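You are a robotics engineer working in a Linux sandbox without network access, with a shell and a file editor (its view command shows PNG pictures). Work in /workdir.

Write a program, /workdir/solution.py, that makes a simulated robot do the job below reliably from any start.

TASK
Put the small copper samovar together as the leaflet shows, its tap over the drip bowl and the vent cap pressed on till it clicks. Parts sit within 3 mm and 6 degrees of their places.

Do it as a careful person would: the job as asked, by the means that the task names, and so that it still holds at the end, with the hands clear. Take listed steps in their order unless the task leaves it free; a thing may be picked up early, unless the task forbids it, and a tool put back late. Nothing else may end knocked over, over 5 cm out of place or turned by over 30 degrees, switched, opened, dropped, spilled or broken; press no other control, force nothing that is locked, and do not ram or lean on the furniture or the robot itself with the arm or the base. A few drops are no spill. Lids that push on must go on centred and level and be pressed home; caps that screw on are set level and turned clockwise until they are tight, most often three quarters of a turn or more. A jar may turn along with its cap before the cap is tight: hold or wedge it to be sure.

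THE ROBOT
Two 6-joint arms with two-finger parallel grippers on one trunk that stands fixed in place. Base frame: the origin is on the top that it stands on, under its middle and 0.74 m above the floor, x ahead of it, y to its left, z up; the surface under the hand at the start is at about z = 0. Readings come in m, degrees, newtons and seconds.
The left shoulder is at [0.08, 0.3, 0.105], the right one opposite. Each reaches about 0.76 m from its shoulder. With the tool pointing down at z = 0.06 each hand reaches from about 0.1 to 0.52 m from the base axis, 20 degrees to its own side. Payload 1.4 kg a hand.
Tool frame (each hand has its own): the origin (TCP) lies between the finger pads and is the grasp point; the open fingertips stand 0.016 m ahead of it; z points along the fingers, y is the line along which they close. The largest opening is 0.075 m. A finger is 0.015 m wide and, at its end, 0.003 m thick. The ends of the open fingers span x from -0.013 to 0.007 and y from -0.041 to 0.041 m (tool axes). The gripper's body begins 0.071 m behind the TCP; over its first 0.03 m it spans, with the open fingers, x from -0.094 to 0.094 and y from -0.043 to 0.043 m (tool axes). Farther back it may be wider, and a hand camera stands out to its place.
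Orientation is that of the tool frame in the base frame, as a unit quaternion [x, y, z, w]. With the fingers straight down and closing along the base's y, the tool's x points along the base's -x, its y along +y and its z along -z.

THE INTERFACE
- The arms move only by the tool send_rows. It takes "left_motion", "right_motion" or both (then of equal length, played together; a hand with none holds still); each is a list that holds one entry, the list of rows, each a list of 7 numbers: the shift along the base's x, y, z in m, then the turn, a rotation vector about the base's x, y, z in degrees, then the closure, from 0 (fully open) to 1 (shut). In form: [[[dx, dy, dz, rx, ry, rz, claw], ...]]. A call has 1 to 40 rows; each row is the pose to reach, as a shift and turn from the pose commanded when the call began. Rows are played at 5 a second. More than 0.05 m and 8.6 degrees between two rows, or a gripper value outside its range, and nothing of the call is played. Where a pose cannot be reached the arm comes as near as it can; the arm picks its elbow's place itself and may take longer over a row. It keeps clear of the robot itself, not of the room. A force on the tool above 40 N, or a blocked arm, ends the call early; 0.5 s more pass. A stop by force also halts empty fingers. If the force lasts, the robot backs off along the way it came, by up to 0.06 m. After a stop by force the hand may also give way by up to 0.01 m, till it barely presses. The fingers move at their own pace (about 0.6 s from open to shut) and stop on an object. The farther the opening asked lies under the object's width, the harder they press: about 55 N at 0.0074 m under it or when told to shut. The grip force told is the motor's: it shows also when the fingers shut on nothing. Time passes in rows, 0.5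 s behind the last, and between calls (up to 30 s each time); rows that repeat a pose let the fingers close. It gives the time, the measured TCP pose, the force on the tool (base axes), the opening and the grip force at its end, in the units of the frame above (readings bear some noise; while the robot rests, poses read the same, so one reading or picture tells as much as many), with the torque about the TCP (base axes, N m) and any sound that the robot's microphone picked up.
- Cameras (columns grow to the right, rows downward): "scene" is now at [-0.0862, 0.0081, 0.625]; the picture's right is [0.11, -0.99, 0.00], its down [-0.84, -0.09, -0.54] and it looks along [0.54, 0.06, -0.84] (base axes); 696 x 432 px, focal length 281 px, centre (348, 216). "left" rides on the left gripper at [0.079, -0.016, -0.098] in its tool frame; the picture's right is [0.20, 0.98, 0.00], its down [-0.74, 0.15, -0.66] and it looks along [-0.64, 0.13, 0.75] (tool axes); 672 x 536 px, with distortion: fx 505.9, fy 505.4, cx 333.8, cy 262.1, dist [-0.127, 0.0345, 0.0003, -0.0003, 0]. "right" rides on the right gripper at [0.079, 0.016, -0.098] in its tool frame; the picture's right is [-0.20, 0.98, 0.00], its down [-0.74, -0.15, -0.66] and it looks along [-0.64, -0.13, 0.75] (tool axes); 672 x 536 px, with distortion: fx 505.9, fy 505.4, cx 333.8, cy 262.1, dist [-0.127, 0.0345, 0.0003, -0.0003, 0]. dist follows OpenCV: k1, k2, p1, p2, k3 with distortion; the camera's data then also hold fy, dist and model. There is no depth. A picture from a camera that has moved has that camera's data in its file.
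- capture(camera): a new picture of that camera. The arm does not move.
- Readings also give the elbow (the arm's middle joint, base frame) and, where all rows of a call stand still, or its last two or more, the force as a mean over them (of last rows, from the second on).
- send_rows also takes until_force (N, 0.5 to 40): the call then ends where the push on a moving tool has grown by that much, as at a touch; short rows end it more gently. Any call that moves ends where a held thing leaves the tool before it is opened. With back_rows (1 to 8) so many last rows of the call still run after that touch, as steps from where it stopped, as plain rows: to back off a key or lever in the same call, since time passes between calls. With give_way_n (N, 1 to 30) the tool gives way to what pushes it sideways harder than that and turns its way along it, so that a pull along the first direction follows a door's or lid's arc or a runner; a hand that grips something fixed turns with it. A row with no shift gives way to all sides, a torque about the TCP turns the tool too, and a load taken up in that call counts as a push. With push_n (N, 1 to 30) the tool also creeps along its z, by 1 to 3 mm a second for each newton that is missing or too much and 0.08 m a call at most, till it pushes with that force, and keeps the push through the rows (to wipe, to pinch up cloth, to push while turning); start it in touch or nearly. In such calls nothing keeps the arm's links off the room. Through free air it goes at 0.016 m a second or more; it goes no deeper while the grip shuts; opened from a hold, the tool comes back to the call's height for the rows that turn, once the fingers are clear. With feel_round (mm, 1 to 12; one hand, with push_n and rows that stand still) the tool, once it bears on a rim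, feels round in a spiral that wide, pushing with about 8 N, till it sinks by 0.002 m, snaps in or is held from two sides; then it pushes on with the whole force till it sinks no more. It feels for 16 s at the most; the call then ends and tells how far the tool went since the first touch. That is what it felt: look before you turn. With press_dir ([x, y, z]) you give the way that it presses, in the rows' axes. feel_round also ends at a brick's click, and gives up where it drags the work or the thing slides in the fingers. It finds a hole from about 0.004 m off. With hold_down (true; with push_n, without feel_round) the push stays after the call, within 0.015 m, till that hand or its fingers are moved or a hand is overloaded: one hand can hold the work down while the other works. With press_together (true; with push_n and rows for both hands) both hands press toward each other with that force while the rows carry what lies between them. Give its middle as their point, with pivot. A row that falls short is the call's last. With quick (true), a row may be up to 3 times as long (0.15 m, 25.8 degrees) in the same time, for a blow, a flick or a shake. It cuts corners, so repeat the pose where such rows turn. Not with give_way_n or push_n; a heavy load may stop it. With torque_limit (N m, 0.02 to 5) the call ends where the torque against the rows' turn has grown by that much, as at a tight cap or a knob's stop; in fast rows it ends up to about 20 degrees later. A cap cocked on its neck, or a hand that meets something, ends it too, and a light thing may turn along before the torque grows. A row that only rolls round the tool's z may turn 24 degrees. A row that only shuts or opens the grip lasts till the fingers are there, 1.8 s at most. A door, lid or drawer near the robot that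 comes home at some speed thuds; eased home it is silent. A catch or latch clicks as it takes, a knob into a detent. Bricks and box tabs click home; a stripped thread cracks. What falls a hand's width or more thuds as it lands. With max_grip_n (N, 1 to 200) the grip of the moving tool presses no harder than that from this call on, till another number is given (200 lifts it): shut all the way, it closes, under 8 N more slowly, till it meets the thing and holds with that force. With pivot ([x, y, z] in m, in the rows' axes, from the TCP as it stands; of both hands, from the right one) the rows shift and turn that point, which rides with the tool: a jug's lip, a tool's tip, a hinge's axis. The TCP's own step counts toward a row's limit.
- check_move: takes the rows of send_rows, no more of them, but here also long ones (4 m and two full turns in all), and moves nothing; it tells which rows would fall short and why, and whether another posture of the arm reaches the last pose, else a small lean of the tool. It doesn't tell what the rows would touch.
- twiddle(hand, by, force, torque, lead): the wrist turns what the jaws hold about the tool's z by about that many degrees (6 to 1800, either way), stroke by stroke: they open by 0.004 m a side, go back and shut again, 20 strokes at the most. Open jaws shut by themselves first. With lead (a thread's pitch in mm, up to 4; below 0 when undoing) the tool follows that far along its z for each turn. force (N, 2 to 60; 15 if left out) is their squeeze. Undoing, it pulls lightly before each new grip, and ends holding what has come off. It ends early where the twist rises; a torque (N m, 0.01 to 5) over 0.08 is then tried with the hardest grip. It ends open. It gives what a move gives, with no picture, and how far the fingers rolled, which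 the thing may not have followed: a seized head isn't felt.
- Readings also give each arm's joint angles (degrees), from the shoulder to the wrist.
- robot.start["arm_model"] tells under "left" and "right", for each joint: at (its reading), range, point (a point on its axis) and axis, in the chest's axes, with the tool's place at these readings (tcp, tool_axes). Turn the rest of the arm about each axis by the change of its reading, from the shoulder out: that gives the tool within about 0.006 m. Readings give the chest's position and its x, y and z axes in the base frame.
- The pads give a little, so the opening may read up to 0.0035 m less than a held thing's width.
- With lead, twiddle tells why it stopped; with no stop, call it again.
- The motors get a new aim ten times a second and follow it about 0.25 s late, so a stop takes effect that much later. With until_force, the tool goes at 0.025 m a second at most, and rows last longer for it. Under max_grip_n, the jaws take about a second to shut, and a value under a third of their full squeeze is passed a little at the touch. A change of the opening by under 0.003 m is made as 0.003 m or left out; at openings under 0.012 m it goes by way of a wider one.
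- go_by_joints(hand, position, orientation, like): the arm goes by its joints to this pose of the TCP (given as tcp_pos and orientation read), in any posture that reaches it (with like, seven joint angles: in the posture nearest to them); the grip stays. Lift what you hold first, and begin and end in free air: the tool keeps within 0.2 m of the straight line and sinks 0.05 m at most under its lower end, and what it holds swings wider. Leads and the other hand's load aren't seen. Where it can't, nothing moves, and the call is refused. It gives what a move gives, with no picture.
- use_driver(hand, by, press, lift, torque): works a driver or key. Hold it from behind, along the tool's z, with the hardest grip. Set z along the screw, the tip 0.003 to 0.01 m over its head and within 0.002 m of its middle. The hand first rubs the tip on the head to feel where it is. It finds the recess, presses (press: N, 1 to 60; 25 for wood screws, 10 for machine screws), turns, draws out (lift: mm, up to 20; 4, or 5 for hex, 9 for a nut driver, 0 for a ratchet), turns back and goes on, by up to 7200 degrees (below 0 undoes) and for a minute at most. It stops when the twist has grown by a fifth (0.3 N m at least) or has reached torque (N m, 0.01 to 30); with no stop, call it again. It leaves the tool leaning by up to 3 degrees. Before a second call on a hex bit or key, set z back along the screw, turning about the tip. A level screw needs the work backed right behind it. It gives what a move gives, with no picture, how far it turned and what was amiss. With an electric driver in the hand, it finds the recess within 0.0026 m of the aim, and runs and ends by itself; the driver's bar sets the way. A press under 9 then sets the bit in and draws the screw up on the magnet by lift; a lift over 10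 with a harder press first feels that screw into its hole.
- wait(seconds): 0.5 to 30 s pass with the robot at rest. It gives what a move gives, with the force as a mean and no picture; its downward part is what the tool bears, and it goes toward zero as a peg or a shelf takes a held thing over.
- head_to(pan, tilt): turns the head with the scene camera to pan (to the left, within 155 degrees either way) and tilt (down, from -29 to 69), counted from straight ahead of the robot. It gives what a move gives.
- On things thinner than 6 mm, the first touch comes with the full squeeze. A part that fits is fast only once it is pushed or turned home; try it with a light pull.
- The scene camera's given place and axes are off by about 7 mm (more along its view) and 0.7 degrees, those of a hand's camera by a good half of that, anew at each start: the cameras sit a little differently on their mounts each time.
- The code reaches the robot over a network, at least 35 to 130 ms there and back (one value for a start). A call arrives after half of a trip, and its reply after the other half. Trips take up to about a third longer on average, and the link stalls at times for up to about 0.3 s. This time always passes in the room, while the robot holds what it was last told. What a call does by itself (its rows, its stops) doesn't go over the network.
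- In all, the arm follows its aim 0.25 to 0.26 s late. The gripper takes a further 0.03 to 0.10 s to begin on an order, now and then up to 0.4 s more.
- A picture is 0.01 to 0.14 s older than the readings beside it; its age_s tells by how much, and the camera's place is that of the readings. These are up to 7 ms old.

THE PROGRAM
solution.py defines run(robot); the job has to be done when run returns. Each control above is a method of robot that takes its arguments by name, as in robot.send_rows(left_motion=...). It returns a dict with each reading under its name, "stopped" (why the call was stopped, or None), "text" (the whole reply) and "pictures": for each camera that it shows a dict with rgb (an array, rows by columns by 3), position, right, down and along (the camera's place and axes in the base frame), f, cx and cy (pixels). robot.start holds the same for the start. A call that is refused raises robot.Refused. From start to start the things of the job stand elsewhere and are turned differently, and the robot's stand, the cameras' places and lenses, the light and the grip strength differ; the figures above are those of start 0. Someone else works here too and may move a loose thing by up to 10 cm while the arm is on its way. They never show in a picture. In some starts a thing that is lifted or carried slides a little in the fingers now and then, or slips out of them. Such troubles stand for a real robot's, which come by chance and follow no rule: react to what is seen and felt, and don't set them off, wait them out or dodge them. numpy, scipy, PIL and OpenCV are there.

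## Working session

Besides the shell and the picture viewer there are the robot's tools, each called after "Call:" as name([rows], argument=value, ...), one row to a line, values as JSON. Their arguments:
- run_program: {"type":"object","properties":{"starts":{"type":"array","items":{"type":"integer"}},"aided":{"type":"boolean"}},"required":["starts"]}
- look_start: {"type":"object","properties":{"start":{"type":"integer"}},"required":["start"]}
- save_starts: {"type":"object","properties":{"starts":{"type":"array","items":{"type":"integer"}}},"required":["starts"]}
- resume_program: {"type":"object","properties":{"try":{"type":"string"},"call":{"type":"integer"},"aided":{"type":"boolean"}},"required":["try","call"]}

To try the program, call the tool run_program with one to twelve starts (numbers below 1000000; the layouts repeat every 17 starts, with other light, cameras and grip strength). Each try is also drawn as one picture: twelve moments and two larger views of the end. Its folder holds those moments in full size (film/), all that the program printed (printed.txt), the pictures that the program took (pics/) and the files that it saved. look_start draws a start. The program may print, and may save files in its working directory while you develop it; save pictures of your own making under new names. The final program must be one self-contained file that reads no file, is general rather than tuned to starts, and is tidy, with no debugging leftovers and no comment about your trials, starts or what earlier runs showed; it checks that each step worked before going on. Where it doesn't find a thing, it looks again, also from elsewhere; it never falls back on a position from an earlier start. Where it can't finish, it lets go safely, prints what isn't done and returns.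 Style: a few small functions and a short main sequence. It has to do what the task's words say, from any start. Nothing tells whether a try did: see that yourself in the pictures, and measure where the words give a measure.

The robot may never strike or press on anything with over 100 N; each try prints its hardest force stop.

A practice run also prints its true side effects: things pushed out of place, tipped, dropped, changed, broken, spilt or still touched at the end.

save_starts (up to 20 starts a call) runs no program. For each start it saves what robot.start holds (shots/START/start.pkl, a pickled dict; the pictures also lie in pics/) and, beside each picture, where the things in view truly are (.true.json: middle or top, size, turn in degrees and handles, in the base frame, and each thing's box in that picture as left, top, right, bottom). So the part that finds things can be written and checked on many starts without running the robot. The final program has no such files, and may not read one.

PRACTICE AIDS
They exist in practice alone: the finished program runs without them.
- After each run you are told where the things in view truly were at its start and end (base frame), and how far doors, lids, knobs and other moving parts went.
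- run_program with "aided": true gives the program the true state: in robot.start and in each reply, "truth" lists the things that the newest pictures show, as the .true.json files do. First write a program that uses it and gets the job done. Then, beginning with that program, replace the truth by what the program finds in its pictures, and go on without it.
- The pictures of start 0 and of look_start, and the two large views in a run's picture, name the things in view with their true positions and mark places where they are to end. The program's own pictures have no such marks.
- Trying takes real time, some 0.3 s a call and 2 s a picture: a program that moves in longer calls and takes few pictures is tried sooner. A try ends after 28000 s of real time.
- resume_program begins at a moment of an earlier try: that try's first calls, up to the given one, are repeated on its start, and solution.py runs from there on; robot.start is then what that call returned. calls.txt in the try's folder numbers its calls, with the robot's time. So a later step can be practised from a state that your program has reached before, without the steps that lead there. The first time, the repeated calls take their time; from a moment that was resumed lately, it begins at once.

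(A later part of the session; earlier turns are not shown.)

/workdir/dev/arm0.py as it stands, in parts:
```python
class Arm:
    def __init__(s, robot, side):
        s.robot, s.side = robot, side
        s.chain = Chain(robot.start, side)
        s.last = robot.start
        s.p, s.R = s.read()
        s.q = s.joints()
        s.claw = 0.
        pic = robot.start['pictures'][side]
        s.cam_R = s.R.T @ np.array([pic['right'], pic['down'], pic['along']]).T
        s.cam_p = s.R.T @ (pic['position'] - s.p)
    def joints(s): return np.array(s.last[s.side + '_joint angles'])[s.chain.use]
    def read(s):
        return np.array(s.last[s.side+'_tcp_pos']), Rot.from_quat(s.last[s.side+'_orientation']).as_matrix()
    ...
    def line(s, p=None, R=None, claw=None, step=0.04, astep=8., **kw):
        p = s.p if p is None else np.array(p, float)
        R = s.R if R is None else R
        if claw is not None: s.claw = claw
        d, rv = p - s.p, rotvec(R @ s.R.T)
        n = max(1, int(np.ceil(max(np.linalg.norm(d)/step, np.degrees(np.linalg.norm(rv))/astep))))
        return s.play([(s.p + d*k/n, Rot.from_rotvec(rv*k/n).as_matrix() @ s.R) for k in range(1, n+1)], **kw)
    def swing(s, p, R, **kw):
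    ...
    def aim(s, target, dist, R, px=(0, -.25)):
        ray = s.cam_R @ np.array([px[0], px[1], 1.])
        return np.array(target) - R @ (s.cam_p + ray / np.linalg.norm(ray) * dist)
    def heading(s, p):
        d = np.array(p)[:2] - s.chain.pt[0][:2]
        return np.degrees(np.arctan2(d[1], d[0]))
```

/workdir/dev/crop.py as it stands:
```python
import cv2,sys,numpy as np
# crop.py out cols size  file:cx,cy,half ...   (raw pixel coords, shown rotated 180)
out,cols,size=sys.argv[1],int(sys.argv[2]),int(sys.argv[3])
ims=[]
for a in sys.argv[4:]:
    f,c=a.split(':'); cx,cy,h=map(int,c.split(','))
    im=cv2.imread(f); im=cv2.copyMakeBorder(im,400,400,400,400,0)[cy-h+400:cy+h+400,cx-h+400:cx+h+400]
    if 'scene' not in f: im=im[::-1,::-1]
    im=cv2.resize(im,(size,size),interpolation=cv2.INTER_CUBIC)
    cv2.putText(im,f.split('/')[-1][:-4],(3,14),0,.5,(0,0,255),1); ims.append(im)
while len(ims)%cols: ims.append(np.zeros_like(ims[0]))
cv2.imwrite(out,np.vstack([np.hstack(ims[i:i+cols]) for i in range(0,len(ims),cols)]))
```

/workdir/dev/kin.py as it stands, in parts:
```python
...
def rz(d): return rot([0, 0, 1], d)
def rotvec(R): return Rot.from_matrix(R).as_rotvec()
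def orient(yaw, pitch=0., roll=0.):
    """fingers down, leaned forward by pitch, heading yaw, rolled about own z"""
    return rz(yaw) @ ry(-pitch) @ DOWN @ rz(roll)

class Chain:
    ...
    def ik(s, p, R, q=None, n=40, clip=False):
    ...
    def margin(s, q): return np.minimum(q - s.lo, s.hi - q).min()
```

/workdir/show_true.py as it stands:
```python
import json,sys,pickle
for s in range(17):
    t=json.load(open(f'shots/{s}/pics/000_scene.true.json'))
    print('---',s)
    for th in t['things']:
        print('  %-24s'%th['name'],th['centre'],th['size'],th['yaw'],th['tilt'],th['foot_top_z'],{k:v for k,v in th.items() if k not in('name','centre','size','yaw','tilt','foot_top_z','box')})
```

View /workdir/pics/a.png

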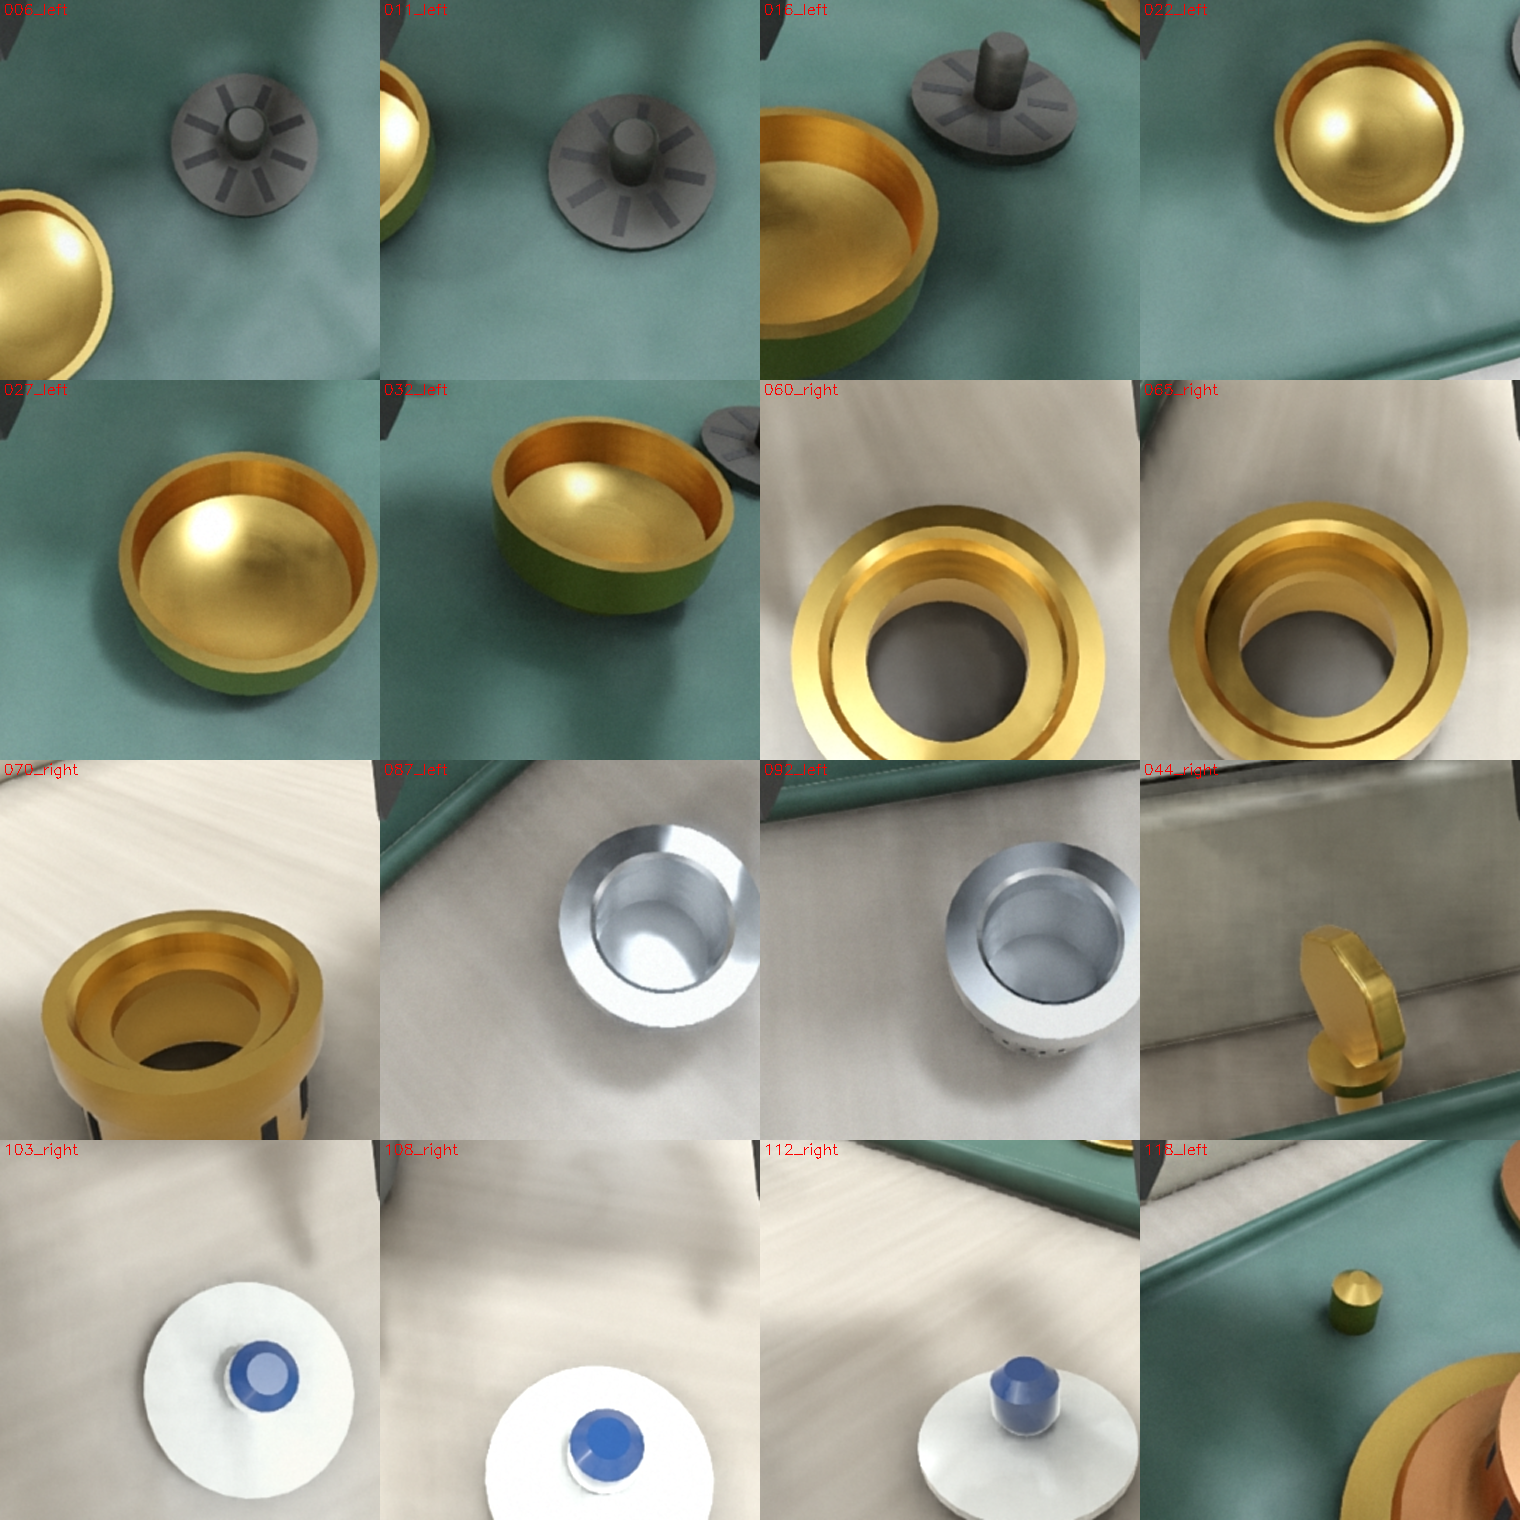

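View /workdir/pics/b.png

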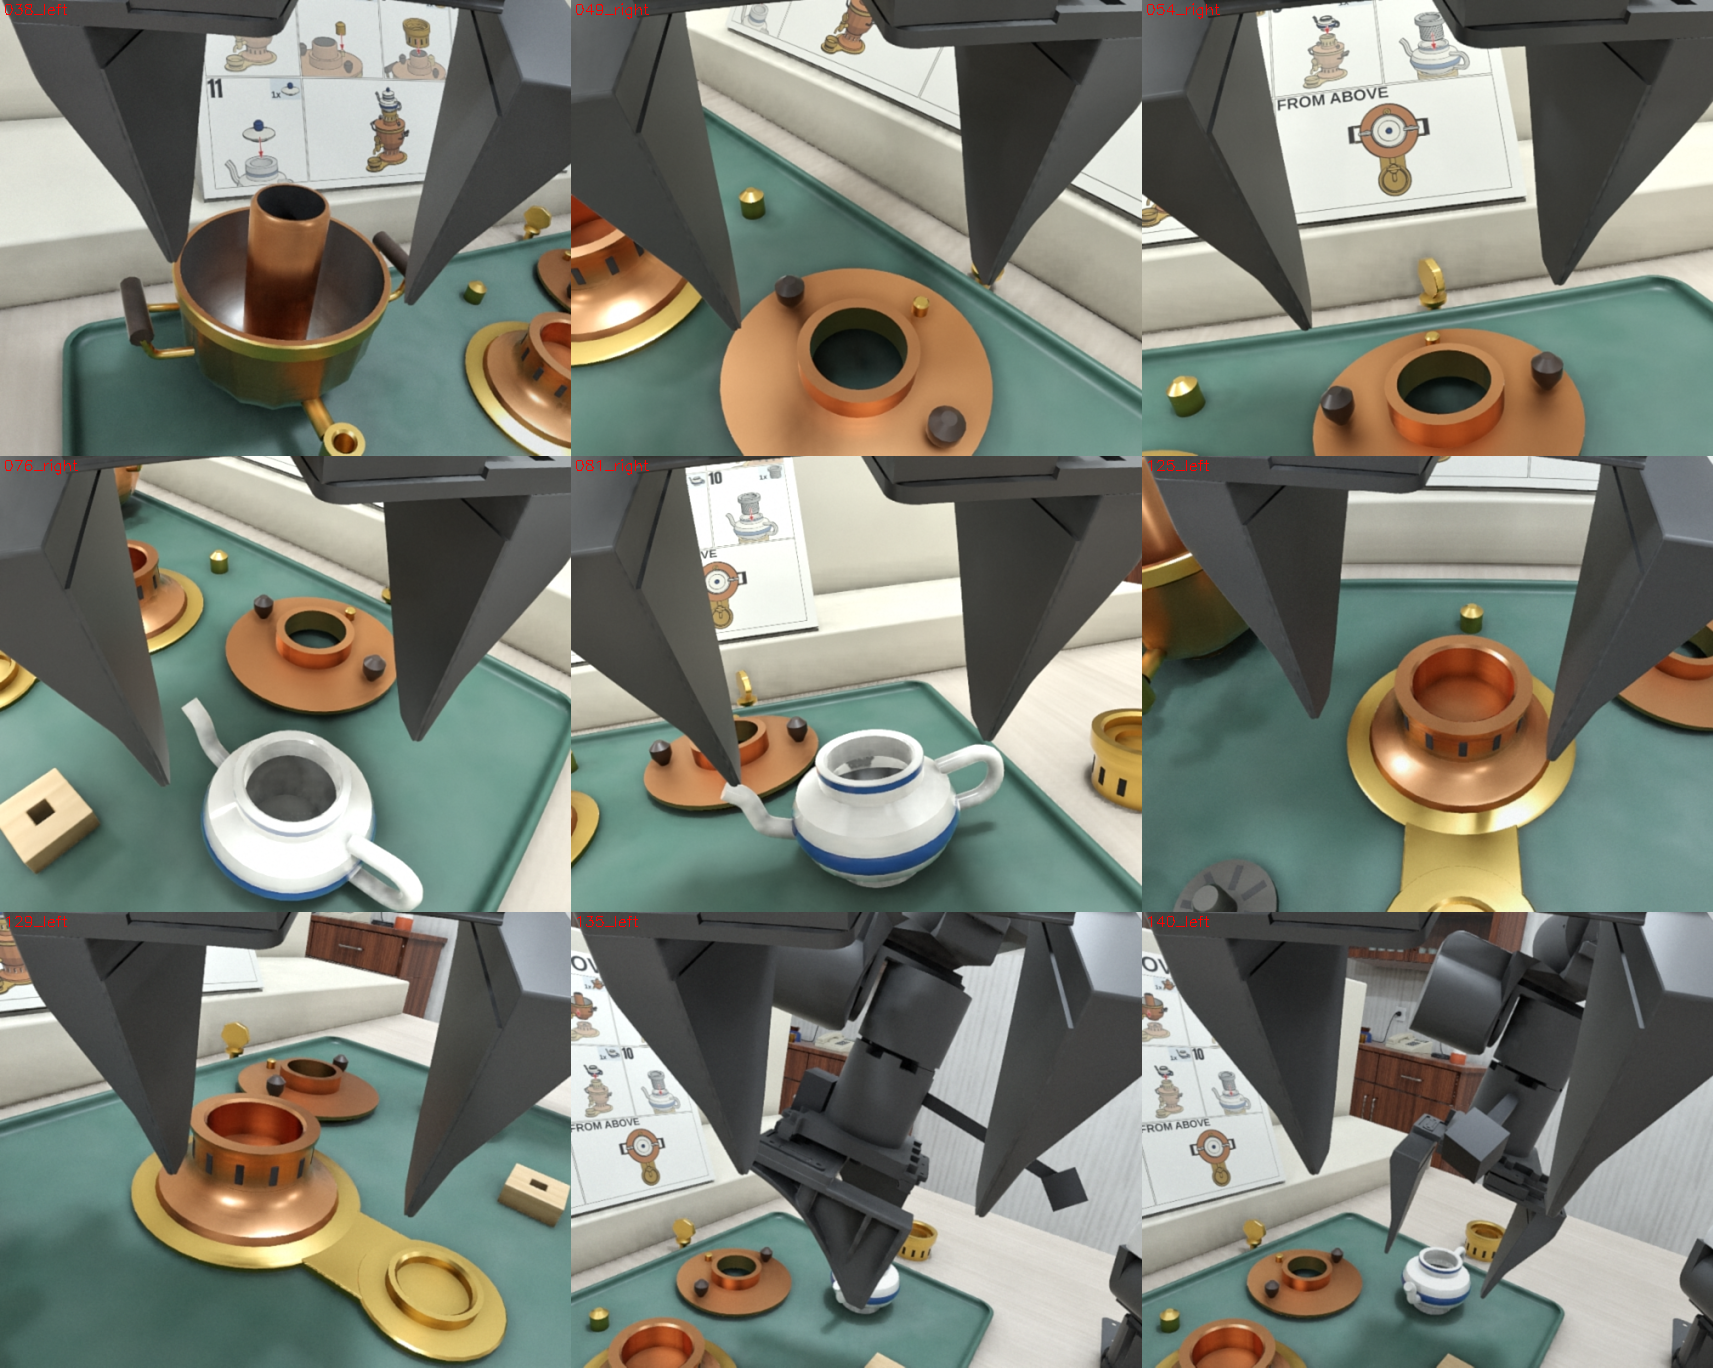

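```bash
cd /workdir
cat dev/kin.py dev/arm0.py > solution.py; cat >> solution.py <<'E'

def run(robot):
    a = Arm(robot, 'right')
    a.swing([.30, -.3, .25], orient(0, 30))
    p0 = np.array([.36, .01, .2]); R = orient(44, 25)
    a.swing(p0, R, hold=3)
    log = []
    def note(tag):
        p, Rm = a.read()
        qm = a.chain.ik(p, Rm, a.q)[0]
        log.append((tag, a.p.copy(), a.R.copy(), a.last['text']))
        print(tag, 'cmd', ((a.p - p0)*1000).round(1), 'meas', ((p - p0)*1000).round(1), 'dq', (qm - a.q).round(2), a.last['right_contact_force'], a.last['clock'])
    note('start')
    for k in range(3):
        a.last = robot.wait(seconds=1); note('wait')
    side = np.array([-np.sin(.77), np.cos(.77), 0]); fwd = np.array([np.cos(.77), np.sin(.77), 0]); up = np.array([0, 0, 1.])
    for name, d in (('side', side), ('fwd', fwd), ('up', up)):
        for k in (1,2,3,4,5,6,7,8,7,6,5,4,3,2,1,0,-1,-2, 0):
            a.line(p0 + d * k * .001, hold=1); note(name)
    for k in range(4):
        a.line(p0 + up * .03, hold=1); note('high')
        a.line(p0, hold=1); note('low')
    pickle.dump(log, open('log.pkl', 'wb'))
E
```

```text
(no output)
```

Call:
run_program(starts=[11])

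```text
start 11: the program ran to its end; ended at 72 s after 70 calls; force stops 0; side effects: none; picture: runs/006_start11/film.png
truly, at the start (base frame, m): iron grate middle [0.3, 0.11, 0.018], turned -94.0 degrees; brass drip bowl middle [0.285, 0.187, 0.019], turned 138.0 degrees; copper samovar tank middle [0.455, 0.19, 0.07], turned -88.0 degrees; brass tap key middle [0.555, -0.137, 0.022], turned 19.0 degrees; copper samovar lid middle [0.46, -0.13, 0.02], turned -90.0 degrees; brass crown middle [0.353, -0.365, 0.018], turned -66.0 degrees; small white teapot middle [0.345, -0.205, 0.034], turned -90.0 degrees; steel tea infuser middle [0.151, 0.157, 0.02], turned 138.0 degrees; small teapot lid middle [0.117, -0.069, 0.013], turned -176.0 degrees; brass vent cap middle [0.494, 0.002, 0.015], turned -140.0 degrees; samovar foot middle [0.36, 0.01, 0.028], turned -90.0 degrees; green tray middle [0.38, 0.01, 0.01], turned -90.0 degrees; samovar leaflet middle [0.692, -0.006, 0.193], turned -92.0 degrees
truly, at the end (base frame, m): iron grate middle [0.3, 0.11, 0.018], turned -94.0 degrees; brass drip bowl middle [0.285, 0.187, 0.019], turned 138.0 degrees; copper samovar tank middle [0.455, 0.19, 0.07], turned -88.0 degrees; brass tap key middle [0.555, -0.137, 0.022], turned 19.0 degrees; copper samovar lid middle [0.46, -0.13, 0.02], turned -90.0 degrees; small white teapot middle [0.345, -0.205, 0.034], turned -90.0 degrees; steel tea infuser middle [0.151, 0.157, 0.02], turned 138.0 degrees; small teapot lid middle [0.117, -0.069, 0.013], turned -176.0 degrees; brass vent cap middle [0.494, 0.002, 0.015], turned -140.0 degrees; samovar foot middle [0.36, 0.01, 0.028], turned -90.0 degrees; green tray middle [0.38, 0.01, 0.01],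 turned -90.0 degrees; samovar leaflet middle [0.692, -0.006, 0.193], turned -92.0 degrees
07  0.37] [-3.8, -3.9, -3.4] 49.2
up cmd [0. 0. 4.] meas [1.2 0.7 4.5] dq [-0.08 -0.53  0.86 -1.04 -0.01  0.31] [-6.9, -6.1, -6.2] 50.1
up cmd [0. 0. 5.] meas [1.2 1.4 6. ] dq [-0.01 -0.31  0.41 -0.81  0.02  0.37] [-5.5, -6.3, -5.3] 51.1
up cmd [0. 0. 6.] meas [1.2 1.  6.1] dq [-0.01 -0.47  0.87 -1.07  0.15  0.46] [-3.1, -3.4, -4.0] 52.0
up cmd [0. 0. 7.] meas [1.4 0.7 8.4] dq [-0.1  -0.37  0.41 -0.75 -0.01  0.29] [-6.0, -5.2, -5.3] 53.0
up cmd [0. 0. 8.] meas [1.1 0.8 8.9] dq [-0.02 -0.43  0.62 -0.86  0.15  0.45] [-5.8, -6.8, -6.0] 54.0
up cmd [0. 0. 7.] meas [1.1 0.9 8.8] dq [-0.01 -0.28  0.17 -0.56  0.15  0.46] [-5.2, -6.0, -5.6] 54.9
up cmd [0. 0. 6.] meas [0.5 0.6 6.9] dq [ 0.01 -0.05 -0.06 -0.17  0.11  0.42] [1.1, 1.6, 2.6] 55.9
up cmd [0. 0. 5.] meas [-0.3 -0.7  4.3] dq [-0.03  0.01  0.1   0.13  0.12  0.43] [3.2, 2.1, 3.8] 56.8
up cmd [0. 0. 4.] meas [-0.8 -1.3  3. ] dq [-0.08  0.02  0.1   0.31  0.01  0.4 ] [3.3, 3.2, 4.1] 57.8
up cmd [0. 0. 3.] meas [-1.  -1.1  2.5] dq [ 0.    0.18 -0.28  0.6   0.16  0.5 ] [3.8, 3.9, 3.3] 58.7
up cmd [0. 0. 2.] meas [-1.2 -1.3  0. ] dq [-0.04  0.19  0.02  0.5   0.05  0.49] [6.1, 6.1, 4.0] 59.7
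up cmd [0. 0. 1.] meas [-1.5 -1.5 -1.3] dq [-0.02  0.06  0.28  0.37  0.03  0.4 ] [5.8, 5.7, 5.0] 60.6
up cmd [0. 0. 0.] meas [-1.5 -0.9 -2.3] dq [0.06 0.02 0.37 0.2  0.1  0.42] [5.7, 4.7, 4.3] 61.6
up cmd [ 0.  0. -1.] meas [-1.6 -1.3 -2.4] dq [0.03 0.02 0.15 0.41 0.09 0.39] [5.5, 5.9, 4.5] 62.5
up cmd [ 0.  0. -2.] meas [-2.  -1.5 -3.7] dq [0.03 0.03 0.18 0.5  0.05 0.44] [2.5, 1.5, 0.5] 63.5
up cmd [0. 0. 0.] meas [-0.4 -0.7 -1.2] dq [-0.04  0.08  0.09  0.16  0.07  0.43] [-1.8, -2.9, -4.1] 64.5
high cmd [ 0.  0. 30.] meas [ 2.5  2.1 31.7] dq [-0.08 -0.13  0.05 -0.88 -0.02  0.31] [-6.5, -6.7, -7.1] 65.4
low cmd [0. 0. 0.] meas [-2.  -1.9 -2. ] dq [-0.    0.26 -0.15  0.87  0.03  0.31] [5.6, 6.6, 5.0] 66.4
high cmd [ 0.  0. 30.] meas [ 2.   2.1 32. ] dq [-0.01 -0.45  0.52 -1.16  0.05  0.32] [-5.3, -6.0, -6.3] 67.3
low cmd [0. 0. 0.] meas [-2.8 -1.9 -2.3] dq [0.08 0.05 0.24 0.68 0.08 0.48] [5.8, 5.3, 4.4] 68.3
high cmd [ 0.  0. 30.] meas [ 2.4  2.1 31.9] dq [-0.05 -0.33  0.36 -1.1   0.07  0.43] [-7.0, -6.7, -6.3] 69.2
low cmd [0. 0. 0.] meas [-1.6 -2.8 -2.1] dq [-0.14  0.13  0.08  0.76 -0.01  0.29] [6.1, 6.2, 5.0] 70.2
high cmd [ 0.  0. 30.] meas [ 2.2  2.  31.5] dq [-0.06 -0.32  0.41 -1.07  0.02  0.43] [-6.7, -6.6, -6.5] 71.1
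low cmd [0. 0. 0.] meas [-2.  -1.9 -3.6] dq [-0.01  0.06  0.54  0.36  0.05  0.41] [6.1, 6.8, 5.0] 72.1
```

```bash
cd /workdir; d=$(ls -d runs/* | tail -1); cat $d/printed.txt
```

```text
start cmd [-0. -0. -0.] meas [-2.7 -2.2  0.1] dq [-0.   -0.47  0.56  0.31 -0.24 -0.31] [-4.5, -4.7, -4.9] 5.2
wait cmd [-0. -0. -0.] meas [-2.6 -2.1  0.1] dq [-0.   -0.42  0.5   0.33 -0.24 -0.31] [-4.9, -4.9, -3.7] 6.7
wait cmd [-0. -0. -0.] meas [-2.5 -2.1  0.2] dq [-0.01 -0.39  0.43  0.37 -0.24 -0.32] [-3.9, -4.0, -3.6] 8.2
wait cmd [-0. -0. -0.] meas [-2.6 -1.9  0.2] dq [ 0.02 -0.37  0.39  0.38 -0.23 -0.3 ] [-4.4, -4.0, -3.3] 9.8
side cmd [-0.7  0.7  0. ] meas [-3.  -0.7  0.2] dq [ 0.05 -0.34  0.39  0.26 -0.17 -0.27] [-5.1, -6.5, -4.7] 10.7
side cmd [-1.4  1.4  0. ] meas [-3.  -0.6  0.3] dq [-0.08 -0.32  0.33  0.29 -0.22 -0.39] [-3.8, -5.6, -4.4] 11.7
side cmd [-2.1  2.2  0. ] meas [-4.2  0.   0.7] dq [-0.08 -0.47  0.46  0.26 -0.33 -0.37] [-2.0, -3.1, -1.4] 12.7
side cmd [-2.8  2.9  0. ] meas [-4.2  0.9  0.6] dq [-0.14 -0.3   0.23  0.32 -0.35 -0.42] [-3.6, -4.1, -4.1] 13.6
side cmd [-3.5  3.6  0. ] meas [-5.2  1.3  0.3] dq [-0.14 -0.47  0.55  0.16 -0.35 -0.42] [1.5, 1.0, 2.1] 14.6
side cmd [-4.2  4.3  0. ] meas [-5.7  3.1  0.6] dq [-0.09 -0.25  0.18  0.25 -0.45 -0.4 ] [-5.0, -7.0, -4.8] 15.5
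side cmd [-4.9  5.   0. ] meas [-6.2  3.8  0.5] dq [-0.11 -0.23  0.17  0.24 -0.45 -0.42] [-1.2, -3.0, -1.0] 16.5
side cmd [-5.6  5.7  0. ] meas [-7.2  4.4  0.1] dq [-0.07 -0.13  0.07  0.41 -0.37 -0.35] [2.1, 0.8, 4.2] 17.4
side cmd [-4.9  5.   0. ] meas [-6.9  4.2  0.1] dq [ 0.02 -0.11  0.04  0.41 -0.31 -0.16] [-0.5, -0.6, 0.6] 18.4
side cmd [-4.2  4.3  0. ] meas [-6.4  3.9  0. ] dq [ 0.08 -0.07  0.01  0.41 -0.29 -0.11] [-1.1, -1.5, 0.6] 19.3
side cmd [-3.5  3.6  0. ] meas [-5.3  2.6 -0.2] dq [-0.   -0.27  0.39  0.14 -0.22  0.05] [1.6, 1.7, 3.4] 20.3
side cmd [-2.8  2.9  0. ] meas [-5.3  2.6 -0.3] dq [ 0.14 -0.27  0.41  0.12 -0.16  0.18] [0.6, 1.1, 2.6] 21.2
side cmd [-2.1  2.2  0. ] meas [-4.5  1.6 -0.1] dq [ 0.14 -0.23  0.3   0.23 -0.03  0.27] [1.7, 4.3, 3.9] 22.2
side cmd [-1.4  1.4  0. ] meas [-3.5  0.6 -0.7] dq [ 0.06 -0.16  0.31  0.25 -0.06  0.45] [2.8, 4.1, 3.1] 23.1
side cmd [-0.7  0.7  0. ] meas [-2.6 -0.1 -0.7] dq [ 0.08 -0.06  0.15  0.35  0.08  0.55] [-3.9, -4.4, -3.4] 24.1
side cmd [0. 0. 0.] meas [-1.4 -1.3 -0.5] dq [-0.02 -0.02  0.04  0.43  0.07  0.6 ] [-1.5, 1.1, -0.5] 25.1
side cmd [ 0.7 -0.7  0. ] meas [-1.4 -1.3 -0.5] dq [ 0.12 -0.01  0.02  0.44  0.13  0.73] [0.6, 0.8, -1.3] 26.0
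side cmd [ 1.4 -1.4  0. ] meas [-0.2 -2.1 -0.2] dq [ 0.08 -0.03  0.    0.38  0.16  0.69] [2.6, 3.8, 3.5] 27.0
side cmd [0. 0. 0.] meas [-0.9 -1.4 -0.4] dq [-0.06 -0.09  0.14  0.28  0.06  0.41] [2.2, 2.5, 3.9] 27.9
fwd cmd [0.7 0.7 0. ] meas [-0.1 -0.5  0.8] dq [-0.03 -0.37  0.37 -0.03  0.13  0.53] [-4.9, -6.2, -5.4] 28.9
fwd cmd [1.4 1.4 0. ] meas [0.1 0.3 0.2] dq [ 0.01 -0.38  0.5  -0.03  0.08  0.48] [-5.3, -5.8, -4.5] 29.8
fwd cmd [2.2 2.1 0. ] meas [1.9 1.6 1.4] dq [-0.   -0.17 -0.05  0.09  0.19  0.55] [-6.5, -6.3, -6.1] 30.8
fwd cmd [2.9 2.8 0. ] meas [3.1 2.4 1.3] dq [-0.07 -0.26  0.16 -0.17  0.11  0.5 ] [-6.2, -5.6, -4.9] 31.7
fwd cmd [3.6 3.5 0. ] meas [3.7 3.8 1.1] dq [ 0.04 -0.32  0.33 -0.4   0.17  0.44] [-5.9, -6.0, -4.9] 32.7
fwd cmd [4.3 4.2 0. ] meas [4.9 4.3 1.1] dq [-0.06 -0.49  0.63 -0.68  0.09  0.47] [-6.1, -5.8, -4.2] 33.6
fwd cmd [5.  4.9 0. ] meas [6.1 5.4 1.3] dq [-0.06 -0.27  0.24 -0.52  0.09  0.46] [-6.6, -6.3, -5.4] 34.6
fwd cmd [5.7 5.6 0. ] meas [6.1 6.8 2.2] dq [ 0.05 -0.38  0.24 -0.57  0.05  0.43] [-6.8, -6.0, -5.6] 35.5
fwd cmd [5.  4.9 0. ] meas [6.  6.3 1.8] dq [-0.01 -0.09 -0.15 -0.36  0.01  0.53] [1.2, 2.1, 2.5] 36.5
fwd cmd [4.3 4.2 0. ] meas [ 4.7  4.4 -2. ] dq [-0.04 -0.02  0.5  -0.41  0.09  0.54] [0.7, 1.9, -2.0] 37.5
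fwd cmd [3.6 3.5 0. ] meas [ 4.2  4.3 -1.6] dq [-0.    0.23  0.03 -0.17  0.08  0.47] [6.7, 5.7, 4.5] 38.4
fwd cmd [2.9 2.8 0. ] meas [ 3.1  3.1 -1.1] dq [ 0.01  0.3  -0.25  0.18  0.14  0.47] [5.3, 7.3, 4.4] 39.4
fwd cmd [2.2 2.1 0. ] meas [ 2.4  2.5 -0.9] dq [ 0.02  0.35 -0.37  0.25  0.14  0.48] [6.2, 5.3, 4.4] 40.3
fwd cmd [1.4 1.4 0. ] meas [ 0.5  0.9 -1.8] dq [0.01 0.11 0.16 0.19 0.06 0.53] [5.7, 7.3, 5.3] 41.3
fwd cmd [0.7 0.7 0. ] meas [-0.4 -0.2 -1.8] dq [0.02 0.18 0.01 0.41 0.12 0.52] [6.4, 6.6, 4.4] 42.5
fwd cmd [0. 0. 0.] meas [-0.7 -1.5 -2.3] dq [-0.11  0.22  0.05  0.44  0.02  0.42] [5.2, 6.0, 5.1] 43.4
fwd cmd [-0.7 -0.7  0. ] meas [-1.8 -1.8 -2.3] dq [-0.03  0.22  0.05  0.44  0.05  0.49] [5.3, 6.2, 4.5] 44.4
fwd cmd [-1.4 -1.4  0. ] meas [-1.8 -2.2 -2.4] dq [-0.07  0.42 -0.22  0.51  0.03  0.45] [5.5, 6.5, 5.0] 45.3
fwd cmd [0. 0. 0.] meas [-0.5 -0.9  0.5] dq [-0.06 -0.13  0.05  0.16  0.06  0.42] [-1.4, 0.1, 0.9] 46.3
up cmd [0. 0. 1.] meas [-0.9 -0.6  0.6] dq [ 0.03 -0.39  0.69 -0.31  0.14  0.49] [-0.7, -1.7, 0.0] 47.2
up cmd [0. 0. 2.] meas [ 0.  -0.7  1.1] dq [-0.05 -0.44  0.92 -0.6   0.17  0.5 ] [-3.9, -3.8, -4.7] 48.2
up cmd [0. 0. 3.] meas [0.7 0.3 3.2] dq [-0.05 -0.51  0.87 -0.89  0.07  0.37] [-3.8, -3.9, -3.4] 49.2
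up cmd [0. 0. 4.] meas [1.2 0.7 4.5] dq [-0.08 -0.53  0.86 -1.04 -0.01  0.31] [-6.9, -6.1, -6.2] 50.1
up cmd [0. 0. 5.] meas [1.2 1.4 6. ] dq [-0.01 -0.31  0.41 -0.81  0.02  0.37] [-5.5, -6.3, -5.3] 51.1
up cmd [0. 0. 6.] meas [1.2 1.  6.1] dq [-0.01 -0.47  0.87 -1.07  0.15  0.46] [-3.1, -3.4, -4.0] 52.0
up cmd [0. 0. 7.] meas [1.4 0.7 8.4] dq [-0.1  -0.37  0.41 -0.75 -0.01  0.29] [-6.0, -5.2, -5.3] 53.0
up cmd [0. 0. 8.] meas [1.1 0.8 8.9] dq [-0.02 -0.43  0.62 -0.86  0.15  0.45] [-5.8, -6.8, -6.0] 54.0
up cmd [0. 0. 7.] meas [1.1 0.9 8.8] dq [-0.01 -0.28  0.17 -0.56  0.15  0.46] [-5.2, -6.0, -5.6] 54.9
up cmd [0. 0. 6.] meas [0.5 0.6 6.9] dq [ 0.01 -0.05 -0.06 -0.17  0.11  0.42] [1.1, 1.6, 2.6] 55.9
up cmd [0. 0. 5.] meas [-0.3 -0.7  4.3] dq [-0.03  0.01  0.1   0.13  0.12  0.43] [3.2, 2.1, 3.8] 56.8
up cmd [0. 0. 4.] meas [-0.8 -1.3  3. ] dq [-0.08  0.02  0.1   0.31  0.01  0.4 ] [3.3, 3.2, 4.1] 57.8
up cmd [0. 0. 3.] meas [-1.  -1.1  2.5] dq [ 0.    0.18 -0.28  0.6   0.16  0.5 ] [3.8, 3.9, 3.3] 58.7
up cmd [0. 0. 2.] meas [-1.2 -1.3  0. ] dq [-0.04  0.19  0.02  0.5   0.05  0.49] [6.1, 6.1, 4.0] 59.7
up cmd [0. 0. 1.] meas [-1.5 -1.5 -1.3] dq [-0.02  0.06  0.28  0.37  0.03  0.4 ] [5.8, 5.7, 5.0] 60.6
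up cmd [0. 0. 0.] meas [-1.5 -0.9 -2.3] dq [0.06 0.02 0.37 0.2  0.1  0.42] [5.7, 4.7, 4.3] 61.6
up cmd [ 0.  0. -1.] meas [-1.6 -1.3 -2.4] dq [0.03 0.02 0.15 0.41 0.09 0.39] [5.5, 5.9, 4.5] 62.5
up cmd [ 0.  0. -2.] meas [-2.  -1.5 -3.7] dq [0.03 0.03 0.18 0.5  0.05 0.44] [2.5, 1.5, 0.5] 63.5
up cmd [0. 0. 0.] meas [-0.4 -0.7 -1.2] dq [-0.04  0.08  0.09  0.16  0.07  0.43] [-1.8, -2.9, -4.1] 64.5
high cmd [ 0.  0. 30.] meas [ 2.5  2.1 31.7] dq [-0.08 -0.13  0.05 -0.88 -0.02  0.31] [-6.5, -6.7, -7.1] 65.4
low cmd [0. 0. 0.] meas [-2.  -1.9 -2. ] dq [-0.    0.26 -0.15  0.87  0.03  0.31] [5.6, 6.6, 5.0] 66.4
high cmd [ 0.  0. 30.] meas [ 2.   2.1 32. ] dq [-0.01 -0.45  0.52 -1.16  0.05  0.32] [-5.3, -6.0, -6.3] 67.3
low cmd [0. 0. 0.] meas [-2.8 -1.9 -2.3] dq [0.08 0.05 0.24 0.68 0.08 0.48] [5.8, 5.3, 4.4] 68.3
high cmd [ 0.  0. 30.] meas [ 2.4  2.1 31.9] dq [-0.05 -0.33  0.36 -1.1   0.07  0.43] [-7.0, -6.7, -6.3] 69.2
low cmd [0. 0. 0.] meas [-1.6 -2.8 -2.1] dq [-0.14  0.13  0.08  0.76 -0.01  0.29] [6.1, 6.2, 5.0] 70.2
high cmd [ 0.  0. 30.] meas [ 2.2  2.  31.5] dq [-0.06 -0.32  0.41 -1.07  0.02  0.43] [-6.7, -6.6, -6.5] 71.1
low cmd [0. 0. 0.] meas [-2.  -1.9 -3.6] dq [-0.01  0.06  0.54  0.36  0.05  0.41] [6.1, 6.8, 5.0] 72.1
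```

```bash
cd /workdir; cat > dev/geo.py <<'E'
import numpy as np, cv2
from scipy.spatial import ConvexHull
from kin import *

MM = 1e-3
def unit(v):
    v = np.asarray(v, float)
    return v / np.maximum(np.linalg.norm(v, axis=-1, keepdims=True), 1e-12)
def pose(p=(0, 0, 0), R=np.eye(3)):
    T = np.eye(4); T[:3, :3] = R; T[:3, 3] = p
    return T
def inv(T): return pose(-T[:3, :3].T @ T[:3, 3], T[:3, :3].T)
def apply(T, pts): return pts @ T[:3, :3].T + T[:3, 3]
def nudge(d): return pose(d[:3], Rot.from_rotvec(d[3:]).as_matrix())
def twist(T): return np.r_[T[:3, 3], rotvec(T[:3, :3])]

class Lathe:
    """profile (r, z[, marked]) in mm, run counterclockwise round the material"""
    def __init__(s, profile, at=(0, 0, 0), axis=(0, 0, 1)):
        s.rz = np.array([p[:2] for p in profile], float) * MM
        z = unit(axis); x = unit(np.cross([0, 1, 0] if abs(z[1]) < .9 else [0, 0, 1], z))
        s.T = pose(np.array(at) * MM, np.array([x, np.cross(z, x), z]).T)
        s.back = inv(s.T)
        s.d = np.diff(s.rz, axis=0)
        s.n = unit(s.d[:, ::-1] * [1, -1])
        bend = (s.n[1:] * s.n[:-1]).sum(1)
        s.crease = np.array([p[2] if len(p) > 2 else b < .82 for p, b in zip(profile[1:-1], bend)], bool)
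    def edges(s, eye, step):
        e = apply(s.back, eye); P, D = [], []
        for i, (r, z) in enumerate(s.rz[1:-1]):
            a = np.linspace(0, 2 * np.pi, max(8, int(2 * np.pi * r / step)), endpoint=False)
            u = np.c_[np.cos(a), np.sin(a), 0 * a]
            f = [nr * (u @ e - r) + nz * (e[2] - z) > 0 for nr, nz in s.n[i:i + 2]]
            keep = f[0] | f[1] if s.crease[i] else f[0] ^ f[1]
            P.append(u[keep] * r + [0, 0, z]); D.append(u[keep][:, [1, 0, 2]] * [-1, 1, 0])
        for (r, z), (dr, dz), (nr, nz) in zip(s.rz, s.d, s.n):
            c = (nr * r + nz * (z - e[2])) / max(nr * np.hypot(*e[:2]), 1e-9)
            if nr > .05 and abs(c) < .97:
                n = int(np.hypot(dr, dz) / step + .5); k = (np.arange(n) + .5) / max(n, 1)
                for a in np.arctan2(e[1], e[0]) + np.arccos(c) * np.array([1, -1]):
                    u = np.array([np.cos(a), np.sin(a), 0])
                    P.append(np.outer(r + k * dr, u) + np.outer(z + k * dz, [0, 0, 1]))
                    D.append(np.tile(unit(dr * u + [0, 0, dz]), (n, 1)))
        return apply(s.T, np.vstack(P)), np.vstack(D) @ s.T[:3, :3].T
    def hit(s, eye, pts):
        """first hit along eye->pts as a fraction of the way (inf: none)"""
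        e = apply(s.back, eye); v = (apply(s.back, pts) - e)[:, None, :]
        nr, nz = s.n.T; r0, z0 = s.rz[:-1].T
        k0, k1 = nr * r0 - nz * (e[2] - z0), -nz * v[..., 2]
        a = nr ** 2 * (v[..., :2] ** 2).sum(-1) - k1 ** 2
        b = nr ** 2 * (v[..., :2] @ e[:2]) - k0 * k1
        disc = b * b - a * (nr ** 2 * (e[:2] @ e[:2]) - k0 ** 2)
        root = np.sqrt(np.maximum(disc, 0)); best = np.full(len(pts), np.inf)
        for sign in (1, -1):
            t = (-b + sign * root) / np.where(np.abs(a) < 1e-14, 1e-14, a)
            x = e + t[..., None] * v
            dr, dz = np.hypot(x[..., 0], x[..., 1]) - r0, x[..., 2] - z0
            along = (dr * s.d[:, 0] + dz * s.d[:, 1]) / (s.d ** 2).sum(1)
            ok = (t > 0) & (along >= 0) & (along <= 1) & (np.abs(nr * dr + nz * dz) < 1e-6)
            best = np.minimum(best, np.where(ok, t, np.inf).min(1))
        return best

class Block:
    def __init__(s, corners):
        s.v = np.array(corners, float) * MM
        hull = ConvexHull(s.v); s.eq = hull.equations
        s.lines = [(np.delete(f, k), i, j) for i, f in enumerate(hull.simplices) for k, j in enumerate(hull.neighbors[i])
                   if i < j and s.eq[i, :3] @ s.eq[j, :3] < .9995]
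    def edges(s, eye, step):
        front = s.eq @ np.r_[eye, 1] > 0; P, D = [np.zeros((0, 3))], [np.zeros((0, 3))]
        for (a, b), i, j in s.lines:
            if front[i] ^ front[j] or front[i] and s.eq[i, :3] @ s.eq[j, :3] < .5:
                d = s.v[b] - s.v[a]; n = max(1, int(np.linalg.norm(d) / step))
                P.append(s.v[a] + np.outer((np.arange(n) + .5) / n, d)); D.append(np.tile(unit(d), (n, 1)))
        return np.vstack(P), np.vstack(D)
    def hit(s, eye, pts):
        rate = (pts - eye) @ s.eq[:, :3].T
        t = -(s.eq @ np.r_[eye, 1]) / np.where(np.abs(rate) < 1e-12, 1e-12, rate)
        enter, leave = np.where(rate < 0, t, -np.inf).max(1), np.where(rate >= 0, t, np.inf).min(1)
        return np.where((enter < leave) & (enter > 0), enter, np.inf)

def rod(a, b, r):
    d = np.subtract(b, a); h = np.linalg.norm(d)
    return Lathe([(0, 0), (r, 0, 0), (r, h, 0), (0, h)], a, d)

def hidden(solids, eye, pts, slack=.0007):
    lim = 1 - slack / np.linalg.norm(pts - eye, axis=1)
    out = np.zeros(len(pts), bool)
    for s in solids: out |= s.hit(eye, pts) < lim
    return out

def outline(solids, eye, step):
    P, D = (np.vstack(x) for x in zip(*(s.edges(eye, step) for s in solids)))
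    keep = ~hidden(solids, eye, P)
    return P[keep], D[keep]

class View:
    def __init__(s, pic):
        s.rgb = np.asarray(pic['rgb'])
        s.f = np.array([pic['f'], pic.get('fy', pic['f'])]); s.c = np.array([pic['cx'], pic['cy']])
        s.k = np.array(pic.get('dist', np.zeros(5)), float)
        s.T = pose(pic['position'], Rot.from_matrix(np.array([pic['right'], pic['down'], pic['along']]).T).as_matrix())
        im = cv2.GaussianBlur(np.sqrt(s.rgb.astype(np.float32) + 10) * 16, (0, 0), .8)
        s.gx, s.gy = cv2.Sobel(im, -1, 1, 0, scale=.125), cv2.Sobel(im, -1, 0, 1, scale=.125)
        s.size = np.array(s.rgb.shape[1::-1])
    def project(s, X):
        x, y = (X[..., :2] / np.maximum(X[..., 2:], .01)).T
        r2 = np.minimum(x * x + y * y, 1.5); k1, k2, p1, p2, k3 = s.k
        g = 1 + r2 * (k1 + r2 * (k2 + r2 * k3))
        return np.array([x * g + 2 * p1 * x * y + p2 * (r2 + 2 * x * x), y * g + p1 * (r2 + 2 * y * y) + 2 * p2 * x * y]).T * s.f + s.c
    def rays(s, px):
        K = np.array([[s.f[0], 0, s.c[0]], [0, s.f[1], s.c[1]], [0, 0, 1]])
        xy = cv2.undistortPoints(np.asarray(px, float).reshape(-1, 1, 2), K, s.k)[:, 0]
        return np.c_[xy, np.ones(len(xy))]
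    def trace(s, T, P, D):
        X = apply(T, P); px = s.project(X)
        t = unit(s.project(X + 1e-4 * D @ T[:3, :3].T) - px)
        return X, px, t[:, ::-1] * [1, -1]
    def inside(s, px, m=3): return ((px > m) & (px < s.size - 1 - m)).all(-1)
    def ridge(s, px, n, offs):
        at = (px[:, None] + offs[None, :, None] * n[:, None]).astype(np.float32)
        gx, gy = (cv2.remap(g, at[..., 0], at[..., 1], cv2.INTER_LINEAR) for g in (s.gx, s.gy))
        nx, ny = n[:, 0, None, None], n[:, 1, None, None]
        return np.linalg.norm(gx * nx + gy * ny, axis=-1), np.linalg.norm(gy * nx - gx * ny, axis=-1)
    def snap(s, px, n, sigma):
        """offset along n to the likeliest edge, and its weight"""
        L = int(2.5 * sigma + 2); offs = np.arange(-L, L + 1.)
        e, cross = s.ridge(px, n, offs)
        a, b, c = e[:, :-2], e[:, 1:-1], e[:, 2:]
        at = offs[1:-1] + .5 * (a - c) / np.minimum(a - 2 * b + c, -1e-6)
        good = np.maximum(b - 2 * cross[:, 1:-1], 0)
        w = np.where((b >= a) & (b > c), good ** 2 / (good ** 2 + 9) * np.exp(-.5 * (at / sigma) ** 2), 0)
        k = w.argmax(1); i = np.arange(len(px))
        return np.where(w[i, k] > 0, at[i, k], 0), w[i, k]

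def jac(view, T, X, n):
    """d(normal pixel)/d(twist in the part's frame)"""
    g = n * view.f / X[:, 2:]
    g = np.c_[g, -(g * X[:, :2]).sum(1) / X[:, 2]] @ T[:3, :3]
    return np.c_[g, np.cross(apply(inv(T), X), g)]

def draw(view, items, scale=2, box=None):
    im = cv2.resize(view.rgb[..., ::-1], None, fx=scale, fy=scale, interpolation=cv2.INTER_CUBIC)
    for solids, T, col in items:
        P, D = outline(solids, inv(T)[:3, 3], 3 * np.linalg.norm(T[:3, 3]) / view.f[0])
        for u, v in (view.project(apply(T, P)) + .5) * scale - .5:
            if abs(u) < 1e4 and abs(v) < 1e4: cv2.circle(im, (int(u * 8), int(v * 8)), 8, col, -1, cv2.LINE_AA, 3)
    return im

def load(path):
    pic = json.load(open(path[:-4] + '.json')); pic['rgb'] = cv2.imread(path)[..., ::-1]
    return View(pic)
E
cat dev/kin.py dev/arm0.py > solution.py; cat >> solution.py <<'E'

BODY = np.array([[0,.04,.016],[0,-.04,.016],[0,0,.016],[-.02,.045,-.02],[-.02,-.045,-.02],[-.09,.045,-.07],[-.09,-.045,-.07],[0,.045,-.07],[0,-.045,-.07],[.1,.02,-.095],[.1,-.02,-.095],[.05,0,-.12],[-.04,0,-.07],[-.04,0,-.15]])
def clear(p, R, things):
    pts = p + BODY @ R.T
    d = pts[:,2].min() - .01
    for t in things:
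        if 'tray' in t['name'] or 'leaf' in t['name']: continue
        r = max(t['size'][:2]) / 2 * 1.1
        dd = np.maximum(np.linalg.norm(pts[:,:2] - t['centre'][:2], axis=1) - r, pts[:,2] - t['foot_top_z'][1])
        d = min(d, dd.min())
    return d

def run(robot):
    L, Rr = Arm(robot, 'left'), Arm(robot, 'right')
    things = robot.start['truth']
    log = []
    def home(a): a.swing([.30, .3 if a is L else -.3, .25], orient(0, 30))
    for a in (L, Rr): home(a)
    def snap(a, tag):
        r = robot.capture(camera=a.side)
        log.append((tag, a.side, r['pictures'][a.side], a.last['text'], things))
    for t in things:
        if 'tray' in t['name'] or 'leaf' in t['name']: continue
        c = np.array(t['centre'])
        big = max(t['size']) > .1
        for a in (L, Rr):
          sg = 1 if a is L else -1
          moved = False
          for pitch, dy in ((5, 0), (42, -25), (42, 25)):
            best = None
            for d in (np.arange(.23, .33, .01) if big else np.arange(.16, .26, .01)):
                for dp in (0, 5, -5, 10):
                    R = orient(a.heading(c) + dy - 10 * sg, pitch + dp)
                    p = a.aim(c, d, R, (0, -.1))
                    cam = p + R @ a.cam_p
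                    if best is None and clear(p, R, things) > .025 and np.linalg.norm(cam[:2] - a.chain.pt[0][:2]) > .12 and p[1] * sg > -.12 and p[0] < .55 and np.linalg.norm(p[:2]) > .15:
                        q, e = a.chain.ik(p, R, a.q)
                        if e < 1e-3 and a.chain.margin(q) > 3: best = p, R, d, pitch + dp
            if best is None: continue
            up = lambda: a.swing([*best[0][:2], .2], orient(a.heading(best[0]), 42))
            if up() is None: continue
            a.swing(best[0], best[1], hold=2)
            print(len(log), t['name'], a.side, best[2:])
            snap(a, t['name']); moved = True
            up()
          if moved: home(a)
    pickle.dump(log, open('survey.pkl', 'wb'))
E
```

```text
(no output)
```

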